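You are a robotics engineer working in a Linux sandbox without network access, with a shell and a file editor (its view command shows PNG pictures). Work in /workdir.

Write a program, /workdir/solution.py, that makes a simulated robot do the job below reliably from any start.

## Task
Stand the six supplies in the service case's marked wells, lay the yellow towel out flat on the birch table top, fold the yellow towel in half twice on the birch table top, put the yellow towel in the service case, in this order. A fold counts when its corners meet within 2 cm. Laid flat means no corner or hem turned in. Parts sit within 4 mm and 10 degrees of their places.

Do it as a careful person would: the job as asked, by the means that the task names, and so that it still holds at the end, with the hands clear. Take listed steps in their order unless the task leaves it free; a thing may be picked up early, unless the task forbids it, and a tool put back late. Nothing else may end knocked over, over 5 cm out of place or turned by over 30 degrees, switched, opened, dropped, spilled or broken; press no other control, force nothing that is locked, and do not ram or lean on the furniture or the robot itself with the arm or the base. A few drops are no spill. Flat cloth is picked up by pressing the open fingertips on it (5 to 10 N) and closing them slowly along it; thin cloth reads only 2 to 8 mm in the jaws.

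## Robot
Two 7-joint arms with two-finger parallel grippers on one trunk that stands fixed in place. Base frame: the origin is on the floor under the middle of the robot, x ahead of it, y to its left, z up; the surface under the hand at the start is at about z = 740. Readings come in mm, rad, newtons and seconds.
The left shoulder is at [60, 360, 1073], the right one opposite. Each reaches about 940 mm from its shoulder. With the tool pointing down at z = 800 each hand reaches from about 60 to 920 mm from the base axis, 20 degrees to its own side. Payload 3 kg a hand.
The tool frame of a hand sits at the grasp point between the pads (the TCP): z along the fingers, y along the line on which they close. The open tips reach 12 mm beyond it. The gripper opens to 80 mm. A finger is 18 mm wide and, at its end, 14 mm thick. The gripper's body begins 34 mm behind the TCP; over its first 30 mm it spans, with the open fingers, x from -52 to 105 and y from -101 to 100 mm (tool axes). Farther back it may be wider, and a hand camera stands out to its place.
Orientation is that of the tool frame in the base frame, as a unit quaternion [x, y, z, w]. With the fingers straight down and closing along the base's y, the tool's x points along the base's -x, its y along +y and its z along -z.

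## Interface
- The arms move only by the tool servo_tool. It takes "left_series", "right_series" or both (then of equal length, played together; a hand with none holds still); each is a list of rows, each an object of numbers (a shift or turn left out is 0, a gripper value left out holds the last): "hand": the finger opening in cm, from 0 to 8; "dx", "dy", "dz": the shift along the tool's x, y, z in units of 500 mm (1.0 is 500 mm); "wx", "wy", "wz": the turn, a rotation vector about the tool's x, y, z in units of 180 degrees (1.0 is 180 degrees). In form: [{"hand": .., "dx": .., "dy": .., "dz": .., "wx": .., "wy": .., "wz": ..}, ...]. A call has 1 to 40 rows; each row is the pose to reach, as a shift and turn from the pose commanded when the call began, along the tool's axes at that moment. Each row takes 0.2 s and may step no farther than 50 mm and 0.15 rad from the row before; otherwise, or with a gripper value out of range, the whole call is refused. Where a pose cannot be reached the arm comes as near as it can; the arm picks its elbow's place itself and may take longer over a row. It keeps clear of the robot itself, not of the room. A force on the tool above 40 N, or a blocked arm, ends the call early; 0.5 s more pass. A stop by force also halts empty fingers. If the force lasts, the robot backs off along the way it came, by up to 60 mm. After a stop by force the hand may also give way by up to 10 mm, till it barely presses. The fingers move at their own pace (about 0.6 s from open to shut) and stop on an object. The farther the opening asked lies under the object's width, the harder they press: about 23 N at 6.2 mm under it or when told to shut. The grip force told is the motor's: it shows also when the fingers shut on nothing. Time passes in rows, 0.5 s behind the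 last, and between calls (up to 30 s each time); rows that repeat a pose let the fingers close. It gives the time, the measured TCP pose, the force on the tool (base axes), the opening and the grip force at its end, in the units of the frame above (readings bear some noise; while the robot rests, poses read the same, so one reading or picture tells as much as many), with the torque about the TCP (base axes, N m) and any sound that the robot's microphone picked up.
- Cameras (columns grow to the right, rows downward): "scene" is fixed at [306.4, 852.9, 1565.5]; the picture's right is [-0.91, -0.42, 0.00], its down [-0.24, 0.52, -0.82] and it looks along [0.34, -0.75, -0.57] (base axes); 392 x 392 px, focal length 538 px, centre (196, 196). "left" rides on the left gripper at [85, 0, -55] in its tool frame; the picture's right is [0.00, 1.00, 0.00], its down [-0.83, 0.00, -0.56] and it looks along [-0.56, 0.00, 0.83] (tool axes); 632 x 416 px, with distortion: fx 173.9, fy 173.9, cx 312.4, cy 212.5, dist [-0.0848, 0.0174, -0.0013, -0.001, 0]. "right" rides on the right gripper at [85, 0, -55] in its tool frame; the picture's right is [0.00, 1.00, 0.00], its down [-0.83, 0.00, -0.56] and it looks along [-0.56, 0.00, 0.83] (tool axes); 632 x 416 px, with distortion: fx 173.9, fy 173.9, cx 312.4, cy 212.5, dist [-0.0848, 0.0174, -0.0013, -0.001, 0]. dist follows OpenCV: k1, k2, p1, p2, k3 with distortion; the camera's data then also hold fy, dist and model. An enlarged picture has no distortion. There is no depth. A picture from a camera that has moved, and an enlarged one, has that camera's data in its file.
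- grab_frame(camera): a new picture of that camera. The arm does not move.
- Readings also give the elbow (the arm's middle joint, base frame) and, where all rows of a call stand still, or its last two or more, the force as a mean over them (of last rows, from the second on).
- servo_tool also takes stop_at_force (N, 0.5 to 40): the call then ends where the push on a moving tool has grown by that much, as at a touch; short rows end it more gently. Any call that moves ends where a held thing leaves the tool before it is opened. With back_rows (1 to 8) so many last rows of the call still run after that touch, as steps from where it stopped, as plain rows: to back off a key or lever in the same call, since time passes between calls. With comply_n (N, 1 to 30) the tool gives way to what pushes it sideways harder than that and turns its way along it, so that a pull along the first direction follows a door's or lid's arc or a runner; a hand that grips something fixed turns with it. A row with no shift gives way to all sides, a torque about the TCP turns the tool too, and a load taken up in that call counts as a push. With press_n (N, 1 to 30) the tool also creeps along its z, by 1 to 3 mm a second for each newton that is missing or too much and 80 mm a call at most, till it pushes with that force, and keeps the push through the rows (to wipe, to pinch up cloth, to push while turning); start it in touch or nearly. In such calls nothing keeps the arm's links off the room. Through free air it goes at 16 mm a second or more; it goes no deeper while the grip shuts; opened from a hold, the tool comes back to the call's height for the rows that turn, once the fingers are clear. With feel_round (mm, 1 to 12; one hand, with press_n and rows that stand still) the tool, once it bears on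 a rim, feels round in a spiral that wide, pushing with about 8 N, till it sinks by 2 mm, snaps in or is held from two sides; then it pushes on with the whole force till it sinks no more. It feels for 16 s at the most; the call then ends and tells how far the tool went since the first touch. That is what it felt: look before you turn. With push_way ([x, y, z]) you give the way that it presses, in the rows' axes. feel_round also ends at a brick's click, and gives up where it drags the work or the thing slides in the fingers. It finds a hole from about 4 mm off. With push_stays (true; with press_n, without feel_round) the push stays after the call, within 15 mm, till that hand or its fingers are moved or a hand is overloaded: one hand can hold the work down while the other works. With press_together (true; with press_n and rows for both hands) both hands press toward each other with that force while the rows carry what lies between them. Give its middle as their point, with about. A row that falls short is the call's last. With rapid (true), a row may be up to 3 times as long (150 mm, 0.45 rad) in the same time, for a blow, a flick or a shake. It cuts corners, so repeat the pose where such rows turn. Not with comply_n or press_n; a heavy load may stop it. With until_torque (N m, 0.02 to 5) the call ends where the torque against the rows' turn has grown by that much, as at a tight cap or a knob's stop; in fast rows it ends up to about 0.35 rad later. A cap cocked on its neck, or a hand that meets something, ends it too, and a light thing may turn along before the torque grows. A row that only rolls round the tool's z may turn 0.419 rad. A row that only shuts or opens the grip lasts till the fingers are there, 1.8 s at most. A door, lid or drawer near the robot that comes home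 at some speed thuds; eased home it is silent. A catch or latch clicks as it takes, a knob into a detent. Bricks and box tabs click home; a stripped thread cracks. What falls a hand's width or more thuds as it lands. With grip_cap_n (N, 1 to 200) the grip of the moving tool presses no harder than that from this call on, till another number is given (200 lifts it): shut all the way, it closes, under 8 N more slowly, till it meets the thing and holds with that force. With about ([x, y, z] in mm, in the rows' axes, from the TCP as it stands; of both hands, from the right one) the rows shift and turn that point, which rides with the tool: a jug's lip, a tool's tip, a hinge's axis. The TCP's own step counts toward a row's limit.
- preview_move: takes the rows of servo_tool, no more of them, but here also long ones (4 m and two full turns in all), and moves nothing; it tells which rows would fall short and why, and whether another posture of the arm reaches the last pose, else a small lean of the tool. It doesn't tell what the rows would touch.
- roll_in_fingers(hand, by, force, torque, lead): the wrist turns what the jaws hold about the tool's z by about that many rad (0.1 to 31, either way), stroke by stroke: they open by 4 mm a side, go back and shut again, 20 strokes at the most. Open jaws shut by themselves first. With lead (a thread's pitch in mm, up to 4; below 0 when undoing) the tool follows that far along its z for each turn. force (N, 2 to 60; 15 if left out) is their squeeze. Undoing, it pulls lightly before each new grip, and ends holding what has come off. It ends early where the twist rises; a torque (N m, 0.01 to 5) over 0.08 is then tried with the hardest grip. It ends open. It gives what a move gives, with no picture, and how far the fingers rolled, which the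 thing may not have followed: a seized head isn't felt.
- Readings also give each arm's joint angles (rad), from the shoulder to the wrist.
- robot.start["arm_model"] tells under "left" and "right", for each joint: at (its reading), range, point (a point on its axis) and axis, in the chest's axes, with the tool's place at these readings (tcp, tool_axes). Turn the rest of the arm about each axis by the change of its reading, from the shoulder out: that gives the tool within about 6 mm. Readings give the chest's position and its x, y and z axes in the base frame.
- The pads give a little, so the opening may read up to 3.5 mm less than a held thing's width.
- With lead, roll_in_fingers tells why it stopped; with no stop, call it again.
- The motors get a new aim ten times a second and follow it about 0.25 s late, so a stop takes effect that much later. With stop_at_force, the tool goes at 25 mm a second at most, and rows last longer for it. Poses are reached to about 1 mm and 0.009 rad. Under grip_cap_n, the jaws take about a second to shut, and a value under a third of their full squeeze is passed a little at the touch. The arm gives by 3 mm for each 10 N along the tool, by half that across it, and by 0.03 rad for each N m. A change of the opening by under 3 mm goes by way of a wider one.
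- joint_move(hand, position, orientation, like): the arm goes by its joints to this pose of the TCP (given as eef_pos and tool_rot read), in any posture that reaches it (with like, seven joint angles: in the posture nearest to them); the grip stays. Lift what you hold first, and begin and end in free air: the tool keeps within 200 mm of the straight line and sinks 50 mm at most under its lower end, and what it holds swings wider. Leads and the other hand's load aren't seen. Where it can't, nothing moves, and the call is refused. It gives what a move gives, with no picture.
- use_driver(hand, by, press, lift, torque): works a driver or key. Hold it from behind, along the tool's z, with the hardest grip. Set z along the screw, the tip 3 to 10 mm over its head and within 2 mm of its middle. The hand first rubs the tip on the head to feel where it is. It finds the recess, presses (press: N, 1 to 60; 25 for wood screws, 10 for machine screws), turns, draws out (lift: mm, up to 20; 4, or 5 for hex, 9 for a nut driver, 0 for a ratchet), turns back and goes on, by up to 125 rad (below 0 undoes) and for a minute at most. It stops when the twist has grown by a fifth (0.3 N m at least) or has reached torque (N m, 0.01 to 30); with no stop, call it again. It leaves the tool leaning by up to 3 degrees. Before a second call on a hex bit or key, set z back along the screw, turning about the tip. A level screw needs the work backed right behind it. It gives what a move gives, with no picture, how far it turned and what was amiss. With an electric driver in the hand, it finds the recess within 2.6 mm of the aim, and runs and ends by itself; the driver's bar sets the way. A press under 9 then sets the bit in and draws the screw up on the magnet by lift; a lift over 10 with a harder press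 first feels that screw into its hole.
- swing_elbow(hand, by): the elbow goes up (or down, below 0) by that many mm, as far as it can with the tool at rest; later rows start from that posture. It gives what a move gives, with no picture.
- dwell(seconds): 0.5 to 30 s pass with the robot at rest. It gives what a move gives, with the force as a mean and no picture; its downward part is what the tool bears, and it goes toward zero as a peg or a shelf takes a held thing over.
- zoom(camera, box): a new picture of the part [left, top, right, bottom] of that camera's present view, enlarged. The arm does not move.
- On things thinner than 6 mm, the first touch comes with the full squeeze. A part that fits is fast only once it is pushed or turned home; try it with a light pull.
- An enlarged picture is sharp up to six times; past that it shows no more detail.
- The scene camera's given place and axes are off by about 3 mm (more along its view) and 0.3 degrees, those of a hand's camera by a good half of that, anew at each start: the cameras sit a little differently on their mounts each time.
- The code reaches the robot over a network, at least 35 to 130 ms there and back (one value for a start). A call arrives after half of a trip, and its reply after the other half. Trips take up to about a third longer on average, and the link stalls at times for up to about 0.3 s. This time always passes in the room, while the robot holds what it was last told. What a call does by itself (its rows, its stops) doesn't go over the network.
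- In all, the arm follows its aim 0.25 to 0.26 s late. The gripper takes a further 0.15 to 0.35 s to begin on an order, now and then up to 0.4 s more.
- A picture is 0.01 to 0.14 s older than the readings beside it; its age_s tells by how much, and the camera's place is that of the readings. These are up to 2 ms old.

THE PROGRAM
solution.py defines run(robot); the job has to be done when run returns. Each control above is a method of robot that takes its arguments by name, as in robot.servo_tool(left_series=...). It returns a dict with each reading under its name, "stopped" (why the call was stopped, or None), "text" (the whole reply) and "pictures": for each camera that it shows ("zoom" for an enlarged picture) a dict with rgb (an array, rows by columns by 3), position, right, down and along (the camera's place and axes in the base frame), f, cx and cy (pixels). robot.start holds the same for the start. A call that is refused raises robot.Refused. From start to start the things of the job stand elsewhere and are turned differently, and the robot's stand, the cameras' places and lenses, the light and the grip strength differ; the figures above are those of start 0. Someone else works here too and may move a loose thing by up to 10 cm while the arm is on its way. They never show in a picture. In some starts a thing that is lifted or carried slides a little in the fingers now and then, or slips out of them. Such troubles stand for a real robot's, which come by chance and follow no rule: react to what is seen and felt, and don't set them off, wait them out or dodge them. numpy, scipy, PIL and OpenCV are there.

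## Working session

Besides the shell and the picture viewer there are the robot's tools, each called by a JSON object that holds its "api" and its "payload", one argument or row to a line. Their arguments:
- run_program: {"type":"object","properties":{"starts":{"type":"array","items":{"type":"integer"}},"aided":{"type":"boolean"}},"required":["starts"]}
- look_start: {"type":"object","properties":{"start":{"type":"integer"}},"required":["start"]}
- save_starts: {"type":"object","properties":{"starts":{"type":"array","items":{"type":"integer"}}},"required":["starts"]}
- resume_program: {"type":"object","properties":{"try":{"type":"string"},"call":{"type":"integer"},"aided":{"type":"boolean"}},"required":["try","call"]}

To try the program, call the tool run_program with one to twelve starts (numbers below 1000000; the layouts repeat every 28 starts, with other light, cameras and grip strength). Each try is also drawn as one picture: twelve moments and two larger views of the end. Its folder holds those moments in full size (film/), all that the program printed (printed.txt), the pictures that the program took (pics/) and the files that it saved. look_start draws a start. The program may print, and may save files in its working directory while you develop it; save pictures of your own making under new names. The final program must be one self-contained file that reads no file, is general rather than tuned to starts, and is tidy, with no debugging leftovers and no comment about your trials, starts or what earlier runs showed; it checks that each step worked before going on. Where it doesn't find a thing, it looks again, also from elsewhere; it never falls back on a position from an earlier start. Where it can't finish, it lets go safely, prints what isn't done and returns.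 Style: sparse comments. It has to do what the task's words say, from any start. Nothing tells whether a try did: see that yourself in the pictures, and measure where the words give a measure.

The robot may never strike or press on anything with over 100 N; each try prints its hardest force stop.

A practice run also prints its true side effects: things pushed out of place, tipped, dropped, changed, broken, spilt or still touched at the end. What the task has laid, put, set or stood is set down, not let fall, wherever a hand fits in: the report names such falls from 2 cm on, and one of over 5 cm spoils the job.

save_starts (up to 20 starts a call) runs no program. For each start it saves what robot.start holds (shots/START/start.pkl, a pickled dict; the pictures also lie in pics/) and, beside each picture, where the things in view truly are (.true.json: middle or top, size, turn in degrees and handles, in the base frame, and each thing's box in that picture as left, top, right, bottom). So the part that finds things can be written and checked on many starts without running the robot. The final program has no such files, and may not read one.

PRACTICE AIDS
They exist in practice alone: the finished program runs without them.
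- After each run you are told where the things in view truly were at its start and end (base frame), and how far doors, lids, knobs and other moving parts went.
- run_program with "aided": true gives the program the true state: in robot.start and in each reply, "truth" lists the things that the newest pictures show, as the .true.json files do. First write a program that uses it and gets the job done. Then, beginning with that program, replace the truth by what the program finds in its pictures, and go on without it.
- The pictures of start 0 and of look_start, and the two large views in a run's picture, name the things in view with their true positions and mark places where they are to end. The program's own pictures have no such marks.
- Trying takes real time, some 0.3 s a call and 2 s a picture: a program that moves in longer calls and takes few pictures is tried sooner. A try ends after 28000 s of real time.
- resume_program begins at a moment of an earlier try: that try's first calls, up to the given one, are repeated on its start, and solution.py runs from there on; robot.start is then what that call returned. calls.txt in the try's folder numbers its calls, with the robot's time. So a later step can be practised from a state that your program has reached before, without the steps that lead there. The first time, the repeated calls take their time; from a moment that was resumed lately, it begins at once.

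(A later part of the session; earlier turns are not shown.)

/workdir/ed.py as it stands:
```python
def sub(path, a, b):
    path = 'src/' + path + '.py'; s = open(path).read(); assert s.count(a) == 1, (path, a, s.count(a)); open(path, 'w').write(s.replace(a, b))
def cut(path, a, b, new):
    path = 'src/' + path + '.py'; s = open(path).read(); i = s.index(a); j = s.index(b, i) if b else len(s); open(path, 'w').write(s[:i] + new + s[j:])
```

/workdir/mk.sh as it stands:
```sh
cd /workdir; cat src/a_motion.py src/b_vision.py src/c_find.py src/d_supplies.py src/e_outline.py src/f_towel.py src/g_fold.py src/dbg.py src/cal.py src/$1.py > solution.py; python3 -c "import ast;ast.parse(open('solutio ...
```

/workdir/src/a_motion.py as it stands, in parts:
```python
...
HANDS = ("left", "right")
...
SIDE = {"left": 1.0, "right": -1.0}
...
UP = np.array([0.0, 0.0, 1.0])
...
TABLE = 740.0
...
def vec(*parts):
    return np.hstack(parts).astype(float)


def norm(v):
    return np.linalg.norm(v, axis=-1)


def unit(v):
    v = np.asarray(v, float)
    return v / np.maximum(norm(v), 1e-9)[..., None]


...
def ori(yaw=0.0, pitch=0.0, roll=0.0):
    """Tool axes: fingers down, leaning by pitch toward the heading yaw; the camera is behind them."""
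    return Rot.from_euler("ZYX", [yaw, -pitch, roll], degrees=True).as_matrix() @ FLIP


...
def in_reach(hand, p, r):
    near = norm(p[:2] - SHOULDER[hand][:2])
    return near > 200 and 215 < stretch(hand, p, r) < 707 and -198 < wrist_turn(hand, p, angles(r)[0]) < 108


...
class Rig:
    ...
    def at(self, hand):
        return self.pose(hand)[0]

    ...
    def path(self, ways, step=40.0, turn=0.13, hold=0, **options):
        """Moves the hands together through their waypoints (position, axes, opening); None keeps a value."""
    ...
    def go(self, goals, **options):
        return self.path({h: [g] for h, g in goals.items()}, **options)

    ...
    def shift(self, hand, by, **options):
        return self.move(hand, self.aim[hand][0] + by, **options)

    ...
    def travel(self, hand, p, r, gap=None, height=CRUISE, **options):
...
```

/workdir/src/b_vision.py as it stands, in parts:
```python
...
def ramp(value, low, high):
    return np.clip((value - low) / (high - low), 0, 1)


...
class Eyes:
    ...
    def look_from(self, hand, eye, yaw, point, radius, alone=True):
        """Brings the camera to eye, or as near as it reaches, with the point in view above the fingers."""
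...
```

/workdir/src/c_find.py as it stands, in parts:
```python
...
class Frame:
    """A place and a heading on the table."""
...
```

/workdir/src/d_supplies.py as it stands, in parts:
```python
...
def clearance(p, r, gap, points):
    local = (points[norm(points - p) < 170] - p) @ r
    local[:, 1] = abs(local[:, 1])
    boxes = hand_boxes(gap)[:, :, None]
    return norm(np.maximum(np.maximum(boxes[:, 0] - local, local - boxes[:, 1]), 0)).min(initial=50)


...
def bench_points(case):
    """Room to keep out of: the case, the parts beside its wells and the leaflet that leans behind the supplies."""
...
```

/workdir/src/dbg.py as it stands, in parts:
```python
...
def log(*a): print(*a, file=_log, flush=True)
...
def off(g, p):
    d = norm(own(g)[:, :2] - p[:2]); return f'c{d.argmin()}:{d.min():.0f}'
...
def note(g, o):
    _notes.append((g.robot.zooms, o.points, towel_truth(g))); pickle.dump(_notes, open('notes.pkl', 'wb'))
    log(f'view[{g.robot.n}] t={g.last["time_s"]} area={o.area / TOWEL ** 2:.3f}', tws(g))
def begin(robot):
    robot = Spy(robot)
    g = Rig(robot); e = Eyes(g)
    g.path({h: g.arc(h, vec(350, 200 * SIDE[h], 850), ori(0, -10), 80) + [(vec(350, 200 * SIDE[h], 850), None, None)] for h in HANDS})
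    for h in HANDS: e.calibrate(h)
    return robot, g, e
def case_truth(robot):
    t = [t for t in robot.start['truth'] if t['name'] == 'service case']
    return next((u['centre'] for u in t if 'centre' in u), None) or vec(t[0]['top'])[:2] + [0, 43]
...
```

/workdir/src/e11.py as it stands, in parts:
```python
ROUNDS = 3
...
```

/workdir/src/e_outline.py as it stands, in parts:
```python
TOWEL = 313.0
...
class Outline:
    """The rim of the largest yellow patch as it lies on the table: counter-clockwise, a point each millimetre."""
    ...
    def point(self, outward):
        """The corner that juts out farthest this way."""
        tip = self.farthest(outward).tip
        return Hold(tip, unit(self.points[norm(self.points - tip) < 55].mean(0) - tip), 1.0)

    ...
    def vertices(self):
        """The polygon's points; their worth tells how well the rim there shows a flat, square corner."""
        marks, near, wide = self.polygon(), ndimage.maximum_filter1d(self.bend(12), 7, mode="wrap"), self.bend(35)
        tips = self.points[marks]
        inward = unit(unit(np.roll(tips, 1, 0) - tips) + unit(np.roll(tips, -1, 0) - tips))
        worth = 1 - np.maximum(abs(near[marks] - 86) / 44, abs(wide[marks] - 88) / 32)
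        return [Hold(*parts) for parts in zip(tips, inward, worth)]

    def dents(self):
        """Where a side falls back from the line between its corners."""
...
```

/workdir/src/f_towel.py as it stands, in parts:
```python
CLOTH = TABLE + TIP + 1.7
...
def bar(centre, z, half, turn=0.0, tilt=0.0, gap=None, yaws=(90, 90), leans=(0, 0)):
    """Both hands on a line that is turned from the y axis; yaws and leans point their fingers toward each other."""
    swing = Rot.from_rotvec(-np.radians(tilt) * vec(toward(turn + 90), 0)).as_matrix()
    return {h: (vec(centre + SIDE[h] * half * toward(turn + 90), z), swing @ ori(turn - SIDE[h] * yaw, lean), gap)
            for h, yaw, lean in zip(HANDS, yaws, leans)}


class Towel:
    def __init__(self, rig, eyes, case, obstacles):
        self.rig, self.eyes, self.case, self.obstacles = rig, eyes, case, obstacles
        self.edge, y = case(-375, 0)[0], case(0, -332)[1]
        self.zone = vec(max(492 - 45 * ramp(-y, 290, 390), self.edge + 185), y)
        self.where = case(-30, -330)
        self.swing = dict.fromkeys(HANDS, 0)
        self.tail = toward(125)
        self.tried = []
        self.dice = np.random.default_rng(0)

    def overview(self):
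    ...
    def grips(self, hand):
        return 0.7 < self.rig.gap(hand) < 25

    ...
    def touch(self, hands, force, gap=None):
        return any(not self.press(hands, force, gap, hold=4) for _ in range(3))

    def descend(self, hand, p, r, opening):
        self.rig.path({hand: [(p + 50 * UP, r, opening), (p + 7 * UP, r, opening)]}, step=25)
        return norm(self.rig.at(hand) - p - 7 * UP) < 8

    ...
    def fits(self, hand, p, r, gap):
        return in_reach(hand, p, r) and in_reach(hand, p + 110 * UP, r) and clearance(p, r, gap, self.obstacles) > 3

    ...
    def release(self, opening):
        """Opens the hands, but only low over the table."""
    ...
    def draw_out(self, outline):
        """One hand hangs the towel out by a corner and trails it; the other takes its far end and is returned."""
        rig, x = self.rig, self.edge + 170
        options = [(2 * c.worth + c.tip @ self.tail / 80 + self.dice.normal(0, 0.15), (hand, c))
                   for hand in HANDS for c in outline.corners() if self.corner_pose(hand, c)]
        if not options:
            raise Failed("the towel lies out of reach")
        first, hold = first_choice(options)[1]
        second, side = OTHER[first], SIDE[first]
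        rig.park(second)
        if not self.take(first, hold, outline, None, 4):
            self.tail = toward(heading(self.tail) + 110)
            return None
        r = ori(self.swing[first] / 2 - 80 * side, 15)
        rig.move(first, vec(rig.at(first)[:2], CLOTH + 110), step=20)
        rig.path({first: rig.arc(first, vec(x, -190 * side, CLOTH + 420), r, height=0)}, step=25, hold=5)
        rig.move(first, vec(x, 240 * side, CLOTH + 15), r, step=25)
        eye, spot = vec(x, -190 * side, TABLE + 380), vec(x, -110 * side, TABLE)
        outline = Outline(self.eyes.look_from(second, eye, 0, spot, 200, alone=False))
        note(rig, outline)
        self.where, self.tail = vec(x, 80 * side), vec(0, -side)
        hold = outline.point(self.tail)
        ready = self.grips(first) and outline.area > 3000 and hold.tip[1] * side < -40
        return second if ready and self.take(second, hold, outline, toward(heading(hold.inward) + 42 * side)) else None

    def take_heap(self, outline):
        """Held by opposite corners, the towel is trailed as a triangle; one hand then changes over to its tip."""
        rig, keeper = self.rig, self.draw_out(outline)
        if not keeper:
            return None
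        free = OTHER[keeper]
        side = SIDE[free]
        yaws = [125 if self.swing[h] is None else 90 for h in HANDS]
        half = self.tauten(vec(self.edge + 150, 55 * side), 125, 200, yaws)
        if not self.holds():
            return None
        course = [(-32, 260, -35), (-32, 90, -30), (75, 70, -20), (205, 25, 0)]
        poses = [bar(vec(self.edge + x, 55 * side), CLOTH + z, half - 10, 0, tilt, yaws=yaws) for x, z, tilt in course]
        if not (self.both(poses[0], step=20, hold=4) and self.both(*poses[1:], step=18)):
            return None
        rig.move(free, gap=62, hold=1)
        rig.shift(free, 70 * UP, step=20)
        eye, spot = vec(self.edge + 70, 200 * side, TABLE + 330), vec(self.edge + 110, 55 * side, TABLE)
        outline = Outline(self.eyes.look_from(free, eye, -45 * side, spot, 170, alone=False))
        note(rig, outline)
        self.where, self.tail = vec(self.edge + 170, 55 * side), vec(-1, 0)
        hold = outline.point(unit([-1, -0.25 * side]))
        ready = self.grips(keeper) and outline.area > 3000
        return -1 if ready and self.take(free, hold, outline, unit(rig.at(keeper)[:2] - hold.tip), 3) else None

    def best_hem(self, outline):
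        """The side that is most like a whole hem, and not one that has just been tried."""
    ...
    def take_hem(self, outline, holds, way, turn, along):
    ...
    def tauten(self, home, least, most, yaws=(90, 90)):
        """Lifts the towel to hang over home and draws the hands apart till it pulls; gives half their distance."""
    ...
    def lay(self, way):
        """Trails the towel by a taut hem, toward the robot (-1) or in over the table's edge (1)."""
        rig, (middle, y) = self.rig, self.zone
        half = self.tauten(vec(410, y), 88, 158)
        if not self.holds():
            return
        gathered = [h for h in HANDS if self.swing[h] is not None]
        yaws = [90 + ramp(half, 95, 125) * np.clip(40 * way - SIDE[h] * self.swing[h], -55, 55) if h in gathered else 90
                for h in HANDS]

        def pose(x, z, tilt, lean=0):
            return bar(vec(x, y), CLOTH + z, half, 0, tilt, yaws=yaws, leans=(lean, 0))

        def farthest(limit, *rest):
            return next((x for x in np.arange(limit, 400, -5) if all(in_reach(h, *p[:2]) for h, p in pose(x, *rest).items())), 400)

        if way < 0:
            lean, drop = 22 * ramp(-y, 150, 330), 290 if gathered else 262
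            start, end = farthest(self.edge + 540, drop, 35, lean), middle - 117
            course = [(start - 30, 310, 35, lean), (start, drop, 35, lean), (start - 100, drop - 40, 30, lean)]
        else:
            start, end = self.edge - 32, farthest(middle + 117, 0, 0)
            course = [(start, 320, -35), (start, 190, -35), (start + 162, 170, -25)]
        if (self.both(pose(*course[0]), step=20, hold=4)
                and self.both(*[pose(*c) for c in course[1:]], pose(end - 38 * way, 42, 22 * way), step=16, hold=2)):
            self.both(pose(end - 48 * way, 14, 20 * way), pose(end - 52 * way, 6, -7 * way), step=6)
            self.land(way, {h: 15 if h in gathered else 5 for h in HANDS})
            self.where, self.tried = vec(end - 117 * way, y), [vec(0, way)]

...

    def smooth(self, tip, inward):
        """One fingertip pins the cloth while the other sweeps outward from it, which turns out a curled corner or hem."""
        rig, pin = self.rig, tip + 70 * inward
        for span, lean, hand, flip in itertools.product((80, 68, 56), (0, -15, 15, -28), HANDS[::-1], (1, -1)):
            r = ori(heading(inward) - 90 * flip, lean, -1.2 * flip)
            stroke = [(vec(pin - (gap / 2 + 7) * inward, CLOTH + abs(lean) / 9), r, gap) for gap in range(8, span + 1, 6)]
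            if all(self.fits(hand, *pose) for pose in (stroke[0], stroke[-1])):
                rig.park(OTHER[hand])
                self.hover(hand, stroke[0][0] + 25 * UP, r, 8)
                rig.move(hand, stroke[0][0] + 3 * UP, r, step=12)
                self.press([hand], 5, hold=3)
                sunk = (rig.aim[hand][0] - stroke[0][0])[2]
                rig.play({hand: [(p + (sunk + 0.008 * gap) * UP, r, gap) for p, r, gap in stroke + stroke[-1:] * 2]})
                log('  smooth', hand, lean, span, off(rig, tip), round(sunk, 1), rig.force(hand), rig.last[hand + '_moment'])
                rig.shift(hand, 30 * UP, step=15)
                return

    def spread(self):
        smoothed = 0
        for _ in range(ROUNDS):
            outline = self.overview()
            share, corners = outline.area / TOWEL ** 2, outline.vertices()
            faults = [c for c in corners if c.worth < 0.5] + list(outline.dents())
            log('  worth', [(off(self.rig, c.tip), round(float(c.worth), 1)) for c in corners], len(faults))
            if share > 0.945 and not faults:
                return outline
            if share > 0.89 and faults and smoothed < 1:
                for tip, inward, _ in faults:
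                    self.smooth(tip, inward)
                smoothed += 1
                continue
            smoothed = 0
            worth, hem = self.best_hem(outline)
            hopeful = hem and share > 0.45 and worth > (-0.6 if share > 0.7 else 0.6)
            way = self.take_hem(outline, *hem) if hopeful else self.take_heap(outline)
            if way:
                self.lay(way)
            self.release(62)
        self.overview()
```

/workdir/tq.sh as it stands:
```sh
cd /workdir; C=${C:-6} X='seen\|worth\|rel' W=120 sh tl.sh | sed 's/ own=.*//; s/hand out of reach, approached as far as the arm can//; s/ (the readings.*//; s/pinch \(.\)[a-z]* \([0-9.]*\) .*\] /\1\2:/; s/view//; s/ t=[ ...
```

{"api": "run_program", "payload": {
  "starts": [0,1,7,9,6,10],
  "aided": true
}}

```text
start 0: the program ran to its end; ended at 230 s after 89 calls; force stops 1, the hardest at 40 N; side effects: none; picture: runs/081_start0/film.png
truly, at the start (base frame, mm): air duster can middle [828.0, 158.0, 789.0], turned -57.0 degrees; screen cleaner bottle middle [848.0, -76.0, 781.0], turned 119.0 degrees; foam swab tube middle [849.0, 237.0, 782.0], turned -38.0 degrees; thermal paste jar middle [776.0, -109.0, 763.0], turned -56.0 degrees; fan oil bottle middle [833.0, -10.0, 773.0], turned 117.0 degrees; solder coil tube middle [869.0, 47.0, 776.0], turned 113.0 degrees; yellow towel middle [671.0, -217.0, 762.0], its own corners [[778.0, -180.0, 751.0], [730.0, -235.0, 741.0], [642.0, -309.0, 751.0], [615.0, -114.0, 741.0]], 19% lying open; birch table top top [711.0, 15.0, 740.0], turned 90.0 degrees; service case top [671.0, 47.0, 747.0], turned 90.0 degrees; tube amplifier chassis middle [691.0, 565.0, 799.0], turned -90.0 degrees; preamp tube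 middle [699.0, 777.0, 782.0], turned -10.0 degrees; blue t-shirt middle [556.0, -604.0, 781.0], its own corners (two of the hem, then the upper outer ends) [[420.0, -560.0, 742.0], [556.0, -586.0, 741.0], [470.0, -680.0, 743.0], [486.0, -525.0, 741.0]], the middle of its top edge [695.0, -612.0, 749.0], 13% lying open
truly, at the end (base frame, mm): air duster can middle [828.0, 158.0, 789.0], turned -57.0 degrees; screen cleaner bottle middle [848.0, -76.0, 781.0], turned 119.0 degrees; foam swab tube middle [849.0, 237.0, 782.0], turned -38.0 degrees; thermal paste jar middle [776.0, -109.0, 763.0], turned -56.0 degrees; fan oil bottle middle [833.0, -10.0, 773.0], turned 117.0 degrees; solder coil tube middle [869.0, 47.0, 776.0], turned 113.0 degrees; yellow towel middle [509.0, -252.0, 742.0], its own corners [[666.0, -394.0, 741.0], [372.0, -421.0, 753.0], [344.0, -109.0, 744.0], [657.0, -90.0, 742.0]], 96% lying open; birch table top top [711.0, 15.0, 740.0], turned 90.0 degrees; service case top [677.0, 51.0, 747.0], turned 91.0 degrees; tube amplifier chassis middle [691.0, 565.0, 799.0], turned -90.0 degrees; amplifier knob middle [621.0, 365.0, 749.0], turned -130.0 degrees; amplifier knob middle [621.0, 305.0, 749.0], turned -65.0 degrees; amplifier knob middle [677.0, 365.0, 749.0], turned -30.0 degrees; preamp tube middle [699.0, 777.0, 782.0], turned -10.0 degrees

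start 1: the program ran to its end; ended at 347 s after 142 calls; force stops 8, the hardest at 40 N; side effects: none; picture: runs/081_start1/film.png
truly, at the start (base frame, mm): air duster can middle [819.0, 12.0, 789.0], turned -53.0 degrees; screen cleaner bottle middle [790.0, -180.0, 781.0], turned 74.0 degrees; foam swab tube middle [765.0, 86.0, 782.0], turned -42.0 degrees; thermal paste jar middle [769.0, -75.0, 763.0], turned 136.0 degrees; fan oil bottle middle [810.0, -236.0, 773.0], turned -70.0 degrees; solder coil tube middle [829.0, -76.0, 776.0], turned -100.0 degrees; yellow towel middle [598.0, -334.0, 763.0], its own corners [[678.0, -277.0, 741.0], [652.0, -369.0, 741.0], [542.0, -382.0, 756.0], [547.0, -207.0, 741.0]], 22% lying open; birch table top top [661.0, -135.0, 740.0], turned 90.0 degrees; service case top [621.0, -103.0, 747.0], turned 90.0 degrees; service case middle [621.0, -60.0, 756.0], turned -90.0 degrees; amplifier knob middle [571.0, 155.0, 749.0], turned -65.0 degrees; amplifier knob middle [627.0, 155.0, 749.0], turned -110.0 degrees; fuse cap middle [683.0, 155.0, 753.0], turned -90.0 degrees; amplifier knob middle [571.0, 215.0, 749.0], turned -130.0 degrees; tube shield middle [739.0, 155.0, 771.0], turned -90.0 degrees; amplifier knob middle [627.0, 215.0, 749.0], turned -30.0 degrees
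truly, at the end (base frame, mm): air duster can middle [819.0, 12.0, 789.0], turned -53.0 degrees; screen cleaner bottle middle [790.0, -180.0, 781.0], turned 74.0 degrees; foam swab tube middle [765.0, 86.0, 782.0], turned -42.0 degrees; thermal paste jar middle [769.0, -75.0, 763.0], turned 136.0 degrees; fan oil bottle middle [810.0, -236.0, 773.0], turned -70.0 degrees; solder coil tube middle [829.0, -76.0, 776.0], turned -100.0 degrees; yellow towel middle [393.0, 56.0, 746.0], its own corners [[327.0, 65.0, 741.0], [432.0, -142.0, 747.0], [208.0, 45.0, 742.0], [414.0, 232.0, 767.0]], 62% lying open; birch table top top [661.0, -135.0, 740.0], turned 90.0 degrees; service case top [621.0, -103.0, 747.0], turned 90.0 degrees; amplifier knob middle [571.0, 155.0, 749.0], turned -65.0 degrees; cartridge fuse middle [595.0, 627.0, 760.0], turned 90.0 degrees; service case middle [621.0, -60.0, 756.0], turned -90.0 degrees; preamp tube middle [649.0, 627.0, 782.0], turned -10.0 degrees; amplifier knob middle [571.0, 215.0, 749.0], turned -130.0 degrees; amplifier knob middle [627.0, 155.0, 749.0], turned -110.0 degrees; pilot bulb middle [595.0, 733.0, 763.0], turned -90.0 degrees

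start 7: the program ran to its end; ended at 257 s after 109 calls; force stops 1, the hardest at 40 N; side effects: none; picture: runs/081_start7/film.png
truly, at the start (base frame, mm): air duster can middle [803.0, -113.0, 789.0], turned 110.0 degrees; screen cleaner bottle middle [807.0, -342.0, 781.0], turned -40.0 degrees; foam swab tube middle [786.0, -8.0, 782.0], turned -29.0 degrees; thermal paste jar middle [822.0, 79.0, 763.0], turned 66.0 degrees; fan oil bottle middle [796.0, -200.0, 773.0], turned 174.0 degrees; solder coil tube middle [821.0, 32.0, 776.0], turned 80.0 degrees; yellow towel middle [601.0, -370.0, 764.0], its own corners [[705.0, -386.0, 749.0], [642.0, -420.0, 741.0], [539.0, -433.0, 741.0], [595.0, -234.0, 751.0]], 21% lying open; birch table top top [661.0, -135.0, 740.0], turned 90.0 degrees; service case top [621.0, -103.0, 747.0], turned 90.0 degrees; tube shield middle [739.0, 155.0, 771.0], turned -90.0 degrees; service case middle [621.0, -60.0, 756.0], turned -90.0 degrees; fuse cap middle [683.0, 155.0, 753.0], turned -90.0 degrees; tube shield middle [795.0, 155.0, 771.0], turned -90.0 degrees; amplifier knob middle [627.0, 155.0, 749.0], turned -110.0 degrees; amplifier knob middle [571.0, 155.0, 749.0], turned -65.0 degrees; tube shield middle [795.0, 215.0, 771.0], turned -90.0 degrees
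truly, at the end (base frame, mm): air duster can middle [803.0, -113.0, 789.0], turned 110.0 degrees; screen cleaner bottle middle [807.0, -342.0, 781.0], turned -40.0 degrees; foam swab tube middle [786.0, -8.0, 782.0], turned -29.0 degrees; thermal paste jar middle [822.0, 79.0, 763.0], turned 66.0 degrees; fan oil bottle middle [796.0, -200.0, 773.0], turned 174.0 degrees; solder coil tube middle [821.0, 32.0, 776.0], turned 80.0 degrees; yellow towel middle [482.0, -446.0, 750.0], its own corners [[309.0, -433.0, 741.0], [561.0, -306.0, 752.0], [541.0, -596.0, 741.0], [476.0, -443.0, 763.0]], 50% lying open; birch table top top [661.0, -135.0, 740.0], turned 90.0 degrees; service case top [621.0, -103.0, 747.0], turned 90.0 degrees; power tube middle [703.0, 627.0, 796.0], turned -125.0 degrees; tube amplifier chassis middle [641.0, 415.0, 799.0], turned -90.0 degrees; tube block middle [676.0, 680.0, 750.0], turned -90.0 degrees; rectifier tube middle [757.0, 627.0, 792.0], turned -40.0 degrees

start 9: the program ran to its end; ended at 311 s after 130 calls; force stops 1, the hardest at 40 N; side effects: none; picture: runs/081_start9/film.png
truly, at the start (base frame, mm): air duster can middle [810.0, -147.0, 789.0], turned 158.0 degrees; screen cleaner bottle middle [790.0, -53.0, 781.0], turned 132.0 degrees; foam swab tube middle [765.0, 201.0, 782.0], turned -67.0 degrees; thermal paste jar middle [778.0, 102.0, 763.0], turned 69.0 degrees; fan oil bottle middle [825.0, 153.0, 773.0], turned 11.0 degrees; solder coil tube middle [761.0, 10.0, 776.0], turned 28.0 degrees; yellow towel middle [636.0, -295.0, 765.0], its own corners [[723.0, -263.0, 755.0], [701.0, -318.0, 741.0], [591.0, -381.0, 764.0], [580.0, -182.0, 743.0]], 19% lying open; birch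 table top top [661.0, -35.0, 740.0], turned 90.0 degrees; service case top [621.0, -3.0, 747.0], turned 90.0 degrees; service case middle [621.0, 40.0, 756.0], turned -90.0 degrees; amplifier knob middle [571.0, 255.0, 749.0], turned -65.0 degrees; amplifier knob middle [627.0, 255.0, 749.0], turned -110.0 degrees; fuse cap middle [683.0, 255.0, 753.0], turned -90.0 degrees; amplifier knob middle [571.0, 315.0, 749.0], turned -130.0 degrees; tube shield middle [739.0, 255.0, 771.0], turned -90.0 degrees; amplifier knob middle [627.0, 315.0, 749.0], turned -30.0 degrees
truly, at the end (base frame, mm): air duster can middle [810.0, -147.0, 789.0], turned 158.0 degrees; screen cleaner bottle middle [790.0, -53.0, 781.0], turned 132.0 degrees; foam swab tube middle [765.0, 201.0, 782.0], turned -67.0 degrees; thermal paste jar middle [778.0, 102.0, 763.0], turned 69.0 degrees; fan oil bottle middle [825.0, 153.0, 773.0], turned 11.0 degrees; solder coil tube middle [761.0, 10.0, 776.0], turned 28.0 degrees; yellow towel middle [466.0, -268.0, 742.0], its own corners [[333.0, -447.0, 741.0], [342.0, -142.0, 741.0], [599.0, -106.0, 756.0], [637.0, -403.0, 741.0]], 95% lying open; birch table top top [661.0, -35.0, 740.0], turned 90.0 degrees; service case top [621.0, -3.0, 747.0], turned 90.0 degrees; tube amplifier chassis middle [641.0, 515.0, 799.0], turned -90.0 degrees; cartridge fuse middle [595.0, 727.0, 760.0], turned 90.0 degrees; preamp tube middle [649.0, 727.0, 782.0], turned -10.0 degrees; amplifier knob middle [571.0, 315.0, 749.0], turned -130.0 degrees; power tube middle [703.0, 727.0, 796.0], turned -125.0 degrees; amplifier knob middle [627.0, 315.0, 749.0], turned -30.0 degrees

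start 6: the program ran to its end; ended at 144 s after 59 calls; force stops 1, the hardest at 40 N; side effects: none; picture: runs/081_start6/film.png
truly, at the start (base frame, mm): air duster can middle [688.0, -60.0, 789.0], turned 157.0 degrees; screen cleaner bottle middle [823.0, 18.0, 781.0], turned 136.0 degrees; foam swab tube middle [757.0, 268.0, 782.0], turned -46.0 degrees; thermal paste jar middle [825.0, 129.0, 763.0], turned 147.0 degrees; fan oil bottle middle [821.0, 239.0, 773.0], turned -1.0 degrees; solder coil tube middle [776.0, 163.0, 776.0], turned -142.0 degrees; yellow towel middle [590.0, -158.0, 761.0], its own corners [[690.0, -97.0, 745.0], [655.0, -173.0, 741.0], [581.0, -259.0, 741.0], [502.0, -63.0, 745.0]], 21% lying open; birch table top top [661.0, 65.0, 740.0], turned 90.0 degrees; service case top [621.0, 97.0, 747.0], turned 90.0 degrees; service case middle [621.0, 140.0, 756.0], turned -90.0 degrees; amplifier knob middle [571.0, 355.0, 749.0], turned -65.0 degrees; amplifier knob middle [627.0, 355.0, 749.0], turned -110.0 degrees; amplifier knob middle [571.0, 415.0, 749.0], turned -130.0 degrees; fuse cap middle [683.0, 355.0, 753.0], turned -90.0 degrees; amplifier knob middle [627.0, 415.0, 749.0], turned -30.0 degrees; tube shield middle [739.0, 355.0, 771.0], turned -90.0 degrees
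truly, at the end (base frame, mm): air duster can middle [688.0, -60.0, 789.0], turned 157.0 degrees; screen cleaner bottle middle [823.0, 18.0, 781.0], turned 136.0 degrees; foam swab tube middle [757.0, 268.0, 782.0], turned -46.0 degrees; thermal paste jar middle [825.0, 129.0, 763.0], turned 147.0 degrees; fan oil bottle middle [821.0, 239.0, 773.0], turned -1.0 degrees; solder coil tube middle [776.0, 163.0, 776.0], turned -142.0 degrees; yellow towel middle [468.0, -181.0, 742.0], its own corners [[317.0, -345.0, 741.0], [319.0, -42.0, 756.0], [618.0, -19.0, 745.0], [631.0, -332.0, 741.0]], 97% lying open; birch table top top [661.0, 65.0, 740.0], turned 90.0 degrees; service case top [621.0, 97.0, 747.0], turned 90.0 degrees; tube amplifier chassis middle [641.0, 615.0, 799.0], turned -90.0 degrees; amplifier knob middle [571.0, 415.0, 749.0], turned -130.0 degrees; amplifier knob middle [571.0, 355.0, 749.0], turned -65.0 degrees; amplifier knob middle [627.0, 415.0, 749.0], turned -30.0 degrees; amplifier knob middle [627.0, 355.0, 749.0], turned -110.0 degrees; amplifier knob middle [683.0, 415.0, 749.0], turned -80.0 degrees

start 10: the program ran to its end; ended at 218 s after 87 calls; force stops 1, the hardest at 40 N; side effects: none; picture: runs/081_start10/film.png
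truly, at the start (base frame, mm): air duster can middle [810.0, 206.0, 789.0], turned -104.0 degrees; screen cleaner bottle middle [814.0, 270.0, 781.0], turned -107.0 degrees; foam swab tube middle [824.0, 341.0, 782.0], turned -33.0 degrees; thermal paste jar middle [803.0, 20.0, 763.0], turned -160.0 degrees; fan oil bottle middle [767.0, 271.0, 773.0], turned 89.0 degrees; solder coil tube middle [827.0, 154.0, 776.0], turned -62.0 degrees; yellow towel middle [619.0, -157.0, 762.0], its own corners [[701.0, -109.0, 749.0], [683.0, -166.0, 741.0], [624.0, -242.0, 748.0], [524.0, -62.0, 741.0]], 19% lying open; birch table top top [661.0, 115.0, 740.0], turned 90.0 degrees; service case top [621.0, 147.0, 747.0], turned 90.0 degrees; amplifier knob middle [571.0, 405.0, 749.0], turned -65.0 degrees; amplifier knob middle [571.0, 465.0, 749.0], turned -130.0 degrees; amplifier knob middle [627.0, 405.0, 749.0], turned -110.0 degrees; amplifier knob middle [627.0, 465.0, 749.0], turned -30.0 degrees; fuse cap middle [683.0, 405.0, 753.0], turned -90.0 degrees; service case middle [621.0, 190.0, 756.0], turned -90.0 degrees; amplifier knob middle [683.0, 465.0, 749.0], turned -80.0 degrees
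truly, at the end (base frame, mm): air duster can middle [810.0, 206.0, 789.0], turned -104.0 degrees; screen cleaner bottle middle [814.0, 270.0, 781.0], turned -107.0 degrees; foam swab tube middle [824.0, 341.0, 782.0], turned -33.0 degrees; thermal paste jar middle [803.0, 20.0, 763.0], turned -160.0 degrees; fan oil bottle middle [767.0, 271.0, 773.0], turned 89.0 degrees; solder coil tube middle [827.0, 154.0, 776.0], turned -62.0 degrees; yellow towel middle [507.0, -146.0, 741.0], its own corners [[347.0, 6.0, 742.0], [352.0, -300.0, 749.0], [666.0, -302.0, 741.0], [664.0, 14.0, 746.0]], 99% lying open; birch table top top [661.0, 115.0, 740.0], turned 90.0 degrees; service case top [621.0, 147.0, 747.0], turned 90.0 degrees; amplifier knob middle [571.0, 465.0, 749.0], turned -130.0 degrees; amplifier knob middle [571.0, 405.0, 749.0], turned -65.0 degrees; tube amplifier chassis middle [641.0, 665.0, 799.0], turned -90.0 degrees; amplifier knob middle [627.0, 465.0, 749.0], turned -30.0 degrees; amplifier knob middle [627.0, 405.0, 749.0], turned -110.0 degrees; amplifier knob middle [683.0, 465.0, 749.0], turned -80.0 degrees; fuse cap middle [683.0, 405.0, 753.0], turned -90.0 degrees
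```

```bash
cd /workdir && C=7 sh tq.sh
```

```text
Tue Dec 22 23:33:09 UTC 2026 

081_start0 [7] 0.194 [] l4:3.5 [19] 0.379 r6:3.0 taut 361 3.2 3.0 [0, 0] [33] 0.407 l3:0.2 [45] F 40 N l8:3.2 taut 275 2.8 3.2 [H, 0] [63] 0.766 [(0.4, 1, -82), (1.8, 1, 12), (0.3, -1, -77), (-0.9, -1, 9)] hem 1 12 305 r6:2.8 l6:2.5 taut 283 2.2 2.9 [0, H] [89] 0.961 

081_start1 [7] 0.220 [] l4:3.0 [19] 0.359 r6:3.0 taut 371 2.8 3.1 [0, H] [34] 0.472 l3:2.7 taut 251 2.6 2.8 [H, H] [55] 0.861 [(1.8, 1, -6), (1.2, -1, -95), (0.0, -1, 2)] hem 1 -6 309 r6:2.7 l6:2.9 taut 297 2.9 2.7 [H, H] [72] left : meet the other arm; short [79] 0.311 [(1.0, 1, 3), (0.3, -1, 1)] l4:2.7 [91] 0.491 r6:2.6 taut 349 2.7 2.6 [0, H] [106] 0.544 l3:0.0 [117] F 40 N [119] F 40 N [121] F 40 N [123] F 40 N [128] F 40 N [130] F 40 N [132] F 40 N [134] F 40 N [142] 0.627 

081_start10 [7] 0.194 [] r4:7.5 [17] 0.365 l6:4.8 taut 334 4.8 2.9 [H, 0] [32] 0.411 r3:0.0 r8:2.7 taut 241 4.1 2.7 [H, H] [58] 0.838 [(1.9, 1, -89), (1.8, 1, 7), (-0.7, -1, -83), (-0.8, -1, -8)] hem 1 -89 312 [64] F 40 N r6:2.7 l6:2.5 taut 293 2.5 2.6 [H, H] [87] 1.007 

081_start6 [7] 0.220 [] r4:3.4 [17] 0.415 l6:2.3 taut 378 1.9 2.5 [H, 0] [33] 0.584 r3:0.1 [42] F 40 N r8:2.4 taut 286 2.0 2.4 [H, H] [59] 0.968 

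081_start7 [7] 0.214 [] l4:4.3 [19] 0.306 [25] 0.304 [] r4:3.1 [36] 0.402 [42] F 40 N l6:2.6 taut 350 2.6 3.1 [H, 0] [53] 0.328 r3:0.0 r8:3.0 [67] left : meet the other arm; shor taut 237 2.6 2.9 [H, H] [78] right : row 1 (row 1: joint 4 at its end (1 is at the shoulde [81] 0.817 [(0.7, 1, 9), (1.0, -1, -74), (-1.3, -1, 1)] hem -1 -74 275 r6:4.1 l6:2.4 [95] left : meet the other arm; shor taut 213 2.4 3.6 [0, H] [106] right : row 1 (row 1: joint 4 at its end (1 is at the should [109] 0.489 

081_start9 [7] 0.198 [] l4:3.6 [19] 0.296 r6:3.3 taut 351 3.5 3.2 [0, 0] [33] 0.483 l3:0.0 [45] F 40 N l8:2.3 taut 248 2.2 3.2 [H, 0] [62] 0.448 [(1.4, -1, -93), (-0.6, -1, 15)] r4:3.4 [72] 0.214 [79] 0.224 [(-1.4, 1, -18), (-1.2, -1, 10)] r4:2.7 [90] 0.359 l6:2.3 taut 335 2.3 2.9 [H, 0] [105] 0.572 r3:0.2 r8:2.6 taut 296 2.3 2.6 [H, H] [130] 0.959 
```

View /workdir/v/a.png

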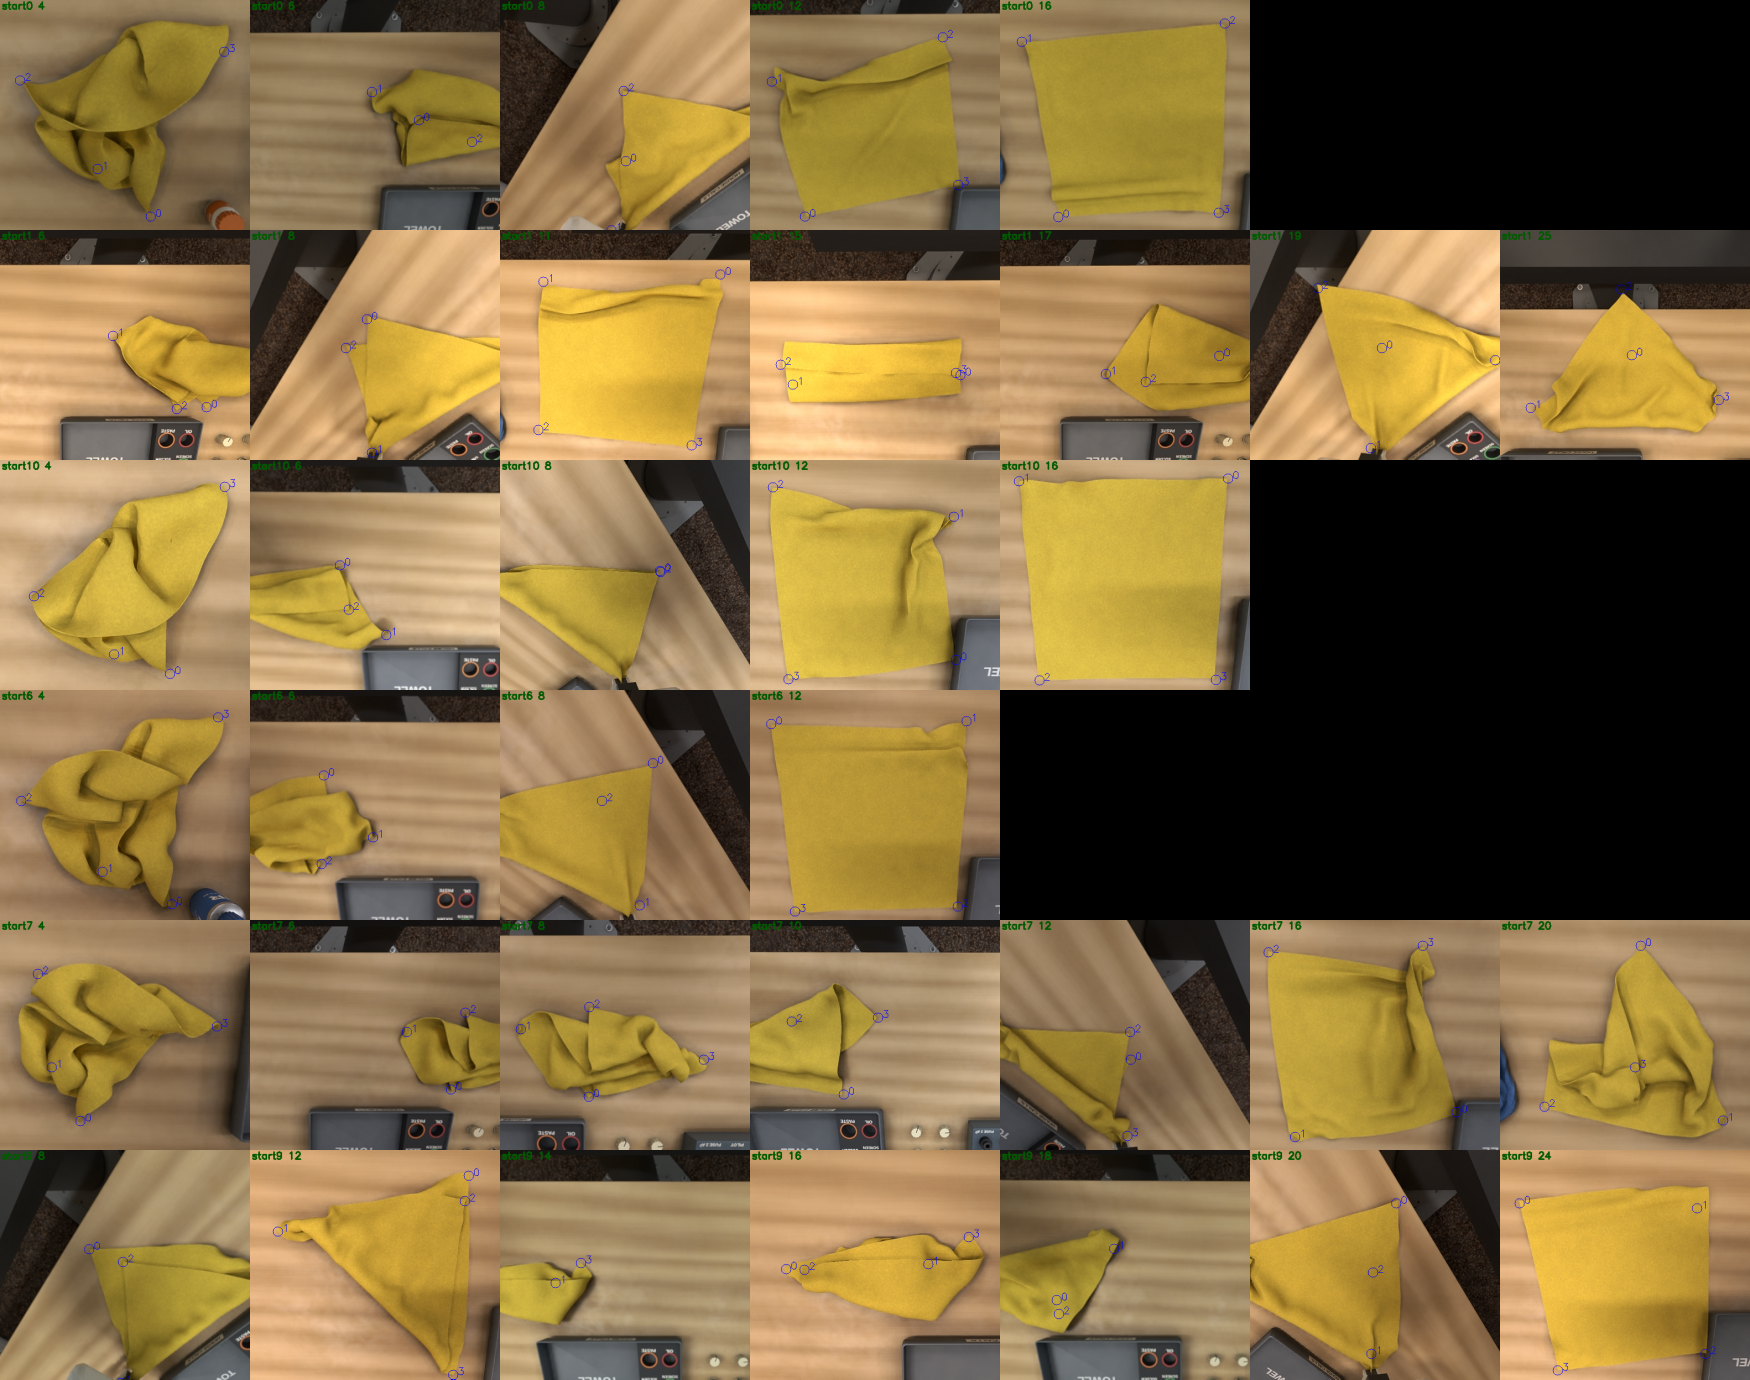

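```bash
cd /workdir && grep -B3 -A2 "\[72\]" runs/081_start1/log.txt | cut -c1-300; sed -n 66,76p runs/081_start1/calls.txt | tr '\n' ';'; echo; grep -A3 -B3 "\[45\]" runs/081_start0/log.txt | cut -c1-400;  sed -n 36,48p runs/081_start0/calls.txt | tr '\n' ';'; tail -9 runs/081_start0/log.txt | cut -c1-150; ls runs/081_start1/film runs/081_start0/film | tr '\n' ' '
```

```text
   [70] stopped in row 16 (left hand): the force on the tool changed by as much as was asked; the commanded pose now lies on the row's line, as far along as the tool got
 taut 297 2.9 2.7 [None, None]
   rel [[4,156,-265],[9,-149,-263],[8,-159,-43],[5,159,-43]] pairs=[305,318,220,222,385,379]
   [72] left hand out of reach, approached as far as the arm can: row 3 (row 3: the arm would meet the other arm; short by 13.0 mm and 0.0 rad)
view[79] t=215.9 area=0.311 own=[[390,-229,741],[406,-532,741],[373,-548,749],[387,-239,747]] open=0.31 top=766.0 
  worth [('c2:42', 0.6), ('c1:29', 0.7), ('c0:28', 0.9), ('c3:61', 0.9)] 0
66 176.5 s servo_tool;67 182.1 s servo_tool;68 183.7 s servo_tool;69 187.1 s servo_tool;70 191.0 s servo_tool;71 194.5 s servo_tool;72 196.2 s servo_tool;73 201.4 s servo_tool;74 203.3 s servo_tool;75 205.3 s servo_tool;76 211.5 s servo_tool;
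  seen [348.  92.] c2:2
 pinch left 3 [-52.   0.  -0.] [387. 105. 754.] 0.2
  seen [346.  88.] c2:2
   [45] stopped in row 1 (left hand): the force on the tool passed its limit at 40 N (the readings are from after the stop); the commanded pose is now the measured one
 pinch left 8 [-50.  -0.   0.] [386. 103. 754.] 3.2
   [50] stopped in row 22 (right hand): the force on the tool changed by as much as was asked; the commanded pose now lies on the row's line, as far along as the tool got
 taut 275 2.8 3.2 [None, 0]
36 85.5 s zoom;37 87.1 s servo_tool;38 88.8 s servo_tool;39 94.4 s servo_tool;40 96.8 s servo_tool;41 98.2 s servo_tool;42 98.3 s zoom;43 99.9 s servo_tool;44 101.5 s servo_tool;45 102.3 s servo_tool;46 108.7 s servo_tool;47 114.3 s servo_tool;48 116.1 s servo_tool;  seen [ 632. -347.] c0:1
 pinch right 6 [103.  -0.  -0.] [ 592. -343.  754.] 2.8
  seen [564. -44.] c3:4
 pinch left 6 [-123.   -0.    0.] [545. -75. 754.] 2.5
   [77] stopped in row 17 (left hand): the force on the tool changed by as much as was asked; the commanded pose now lies on the row's line, as far al
 taut 283 2.2 2.9 [0, None]
   rel [[1,-150,-42],[-8,-147,-264],[2,156,-257],[8,158,-47]] pairs=[222,210,303,308,374,375]
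view[89] t=229.3 area=0.961 own=[[666,-394,741],[372,-421,753],[344,-109,744],[657,-90,742]] open=0.96 top=755.0 
  worth [('c1:4', 0.8), ('c0:1', 0.5), ('c3:3', 0.9), ('c2:3', 0.8)] 0
runs/081_start0/film: 00_0s.png 01_21s.png 02_33s.png 03_55s.png 04_67s.png 05_89s.png 06_100s.png 07_125s.png 08_148s.png 09_174s.png 10_196s.png 11_230s.png  runs/081_start1/film: 00_0s.png 01_20s.png 02_43s.png 03_73s.png 04_94s.png 05_114s.png 06_144s.png 07_175s.png 08_216s.png 09_256s.png 10_303s.png 11_347s.png 
```

```bash
cd /workdir && python3 - <<'EOF'
from ed import *
F='f_towel'
sub(F,"case(0, -332)[1]","case(0, -342)[1]")
sub(F,"self.rig.path({hand: [(p + 50 * UP, r, opening),","self.rig.path({hand: [(None, None, opening), (p + 50 * UP, r, opening),")
sub(F,"        return in_reach(hand, p, r) and in_reach(hand, p + 110 * UP, r) and clearance(p, r, gap, self.obstacles) > 3",
"""        return (p[0] > self.edge + 35 and in_reach(hand, p, r) and in_reach(hand, p + 110 * UP, r)
                and clearance(p, r, gap, self.obstacles) > 4)""")
sub(F,"""        options = [(2 * c.worth + c.tip @ self.tail / 80 + self.dice.normal(0, 0.15), (hand, c))
""","""        options = [(c.worth + (c.tip @ self.tail + norm(c.tip - outline.points.mean(0))) / 55 + self.dice.normal(0, 0.15), (hand, c))
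""")
cut(F,"        eye, spot = vec(self.edge + 70","        ready = self.grips(keeper)",'''        eye, spot = vec(self.edge + 70, 200 * side, TABLE + 330), vec(self.edge + 110, 40 * side, TABLE)
        self.where, self.tail = vec(self.edge + 170, 55 * side), np.zeros(2)
        for last in (False, True):
            outline = Outline(self.eyes.look_from(free, eye, -45 * side, spot, 180, alone=False))
            note(rig, outline)
            hold = outline.point(unit([-1, -0.25 * side]))
            overhang = self.edge + 22 - hold.tip[0]
            if last or overhang < 0:
                break
            rig.shift(keeper, vec(0, -side * min(40 + 1.8 * overhang, 150), 0), step=15)
''')
sub(F,"hold.tip), 3) else","hold.tip), 5) else")
sub(F,"self.tauten(vec(410, y), 88, 158)","self.tauten(vec(430, max(y, -300)), 100, 158)")
cut(F,"        def pose(x, z, tilt, lean=0):","    def smooth",'''        def pose(x, z, tilt, aside=0, lean=0):
            return bar(vec(x, y + aside), CLOTH + z, half, 0, tilt, yaws=yaws, leans=(lean, 0))

        def reached(limit, *rest):
            return next((x for x in np.linspace(limit, 450, 50) if all(in_reach(h, *p[:2]) for h, p in pose(x, *rest).items())), 450)

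        end = reached(middle + 117 * way, 50, -7 * way)
        if way < 0:
            lean, drop = 22 * ramp(-y, 150, 330), 290 if gathered else 262
            start = reached(self.edge + 540, drop, 35, -20, lean)
            course = [(start - 30, 310, 35, -20, lean), (start, drop, 35, -20, lean), (start - 100, drop - 40, 30, -20, lean)]
        else:
            start, aside = self.edge - 28, max(-340 - y, 0)
            course = [(start, 320, -35, aside), (start, 190, -35, aside), (start + 70, 180, -30), (start + 160, 170, -25)]
        if (self.both(pose(*course[0]), step=20, hold=4)
                and self.both(*[pose(*c) for c in course[1:]], pose(end - 38 * way, 42, 22 * way), step=16, hold=2)
                and self.both(pose(end - 48 * way, 14, 20 * way), pose(end - 52 * way, 6, -7 * way), step=6)):
            self.land(way, pose(end, 0, 0))
            self.where, self.tail, self.tried = vec(end - 117 * way, y), np.zeros(2), [vec(0, way)]

    def land(self, way, level):
        """The leading fingers open with the strip beyond the ridge and pull out the slack; then all four iron the ridge."""
        rig = self.rig
        self.touch(HANDS, 5)
        self.touch(HANDS, 5, 52)
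        for _ in range(3):
            if not rig.go({h: (vec(p[:2] + [0, 5 * SIDE[h]], rig.aim[h][0][2]), None, None) for h, (p, _, _) in level.items()},
                          step=6, press_n=3):
                break
        rig.go({h: (vec(rig.aim[h][0][:2], CLOTH + 1), level[h][1], None) for h in HANDS}, turn=0.04)
        self.touch(HANDS, 5)
        self.touch(HANDS, 5, 76)

''')
cut(F,"    def spread",None,'''    def curls(self, outline):
        """Corners that stand up from the table: they seem to move when seen from elsewhere."""
        eye = vec(outline.middle + [0, 220], TABLE + 400)
        tips = np.array([c.tip for c in Outline(self.eyes.look_from("right", eye, 0, vec(outline.middle, TABLE), 200)).vertices()])
        log('  curls', [(off(self.rig, c.tip), round(norm(tips - c.tip).min(), 1)) for c in outline.vertices()])
        return [c for c in outline.vertices() if norm(tips - c.tip).min() > 6]

    def spread(self):
        smoothed = 0
        for turn in range(ROUNDS):
            outline = self.overview()
            share, corners = outline.area / TOWEL ** 2, outline.vertices()
            faults = [c for c in corners if c.worth < 0.5] + list(outline.dents())
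            shortest = min(norm(a.tip - b.tip) for a, b in zip(corners, corners[1:] + corners[:1]))
            log('  worth', [(off(self.rig, c.tip), round(float(c.worth), 1)) for c in corners], len(faults), round(shortest))
            strokes = (faults or self.curls(outline)) if share > 0.92 and smoothed < 2 - bool(faults) else []
            if strokes:
                for tip, inward, _ in strokes:
                    self.smooth(tip, inward)
                smoothed += 1
                continue
            if not faults and share > 0.97 - 0.001 * turn and shortest > 300 - 0.5 * turn:
                return outline
            smoothed = 0
            worth, hem = self.best_hem(outline)
            hopeful = hem and share > 0.52 and worth > (-0.6 if share > 0.7 else 0.6)
            way = self.take_hem(outline, *hem) if hopeful else self.take_heap(outline)
            if way:
                self.lay(way)
            self.release(62)
        self.overview()


''')
EOF
cat > src/e19.py <<'EOF'
def run(robot):
    robot, g, e = begin(robot)
    case = Frame(case_truth(robot), 0)
    T = Towel(g, e, case, bench_points(case))
    global CLOTH
    T.holds = lambda: True; T.touch = lambda *a: True
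    def land(way, level): log('land', T.both({h: (p + 80 * UP, g.aim[h][1], None) for h, (p, r, _) in level.items()}), g.at('left'), g.at('right'))
    T.land = land
    both = T.both
    T.both = lambda *poses, **o: both(*[{h: (vec(p[:2], max(p[2], 870 if p[0] > 400 else 0)), r, 0) for h, (p, r, _) in q.items()} for q in poses], **dict(o, step=40))
    g.travel('right', vec(430, -450, 1000), ori(90)); g.travel('left', vec(430, -150, 1000), ori(-90))
    for half, sw in ((146, None), (100, 0), (120, 0)):
        for way in (1, -1):
            T.swing = dict.fromkeys(HANDS, sw)
            def taut(home, *a):
                T.both(bar(home, CLOTH + 320, half)); return half
            T.tauten = taut
            log(half, way); T.lay(way)
EOF
sh mk.sh e19
```

```text
(no output)
```

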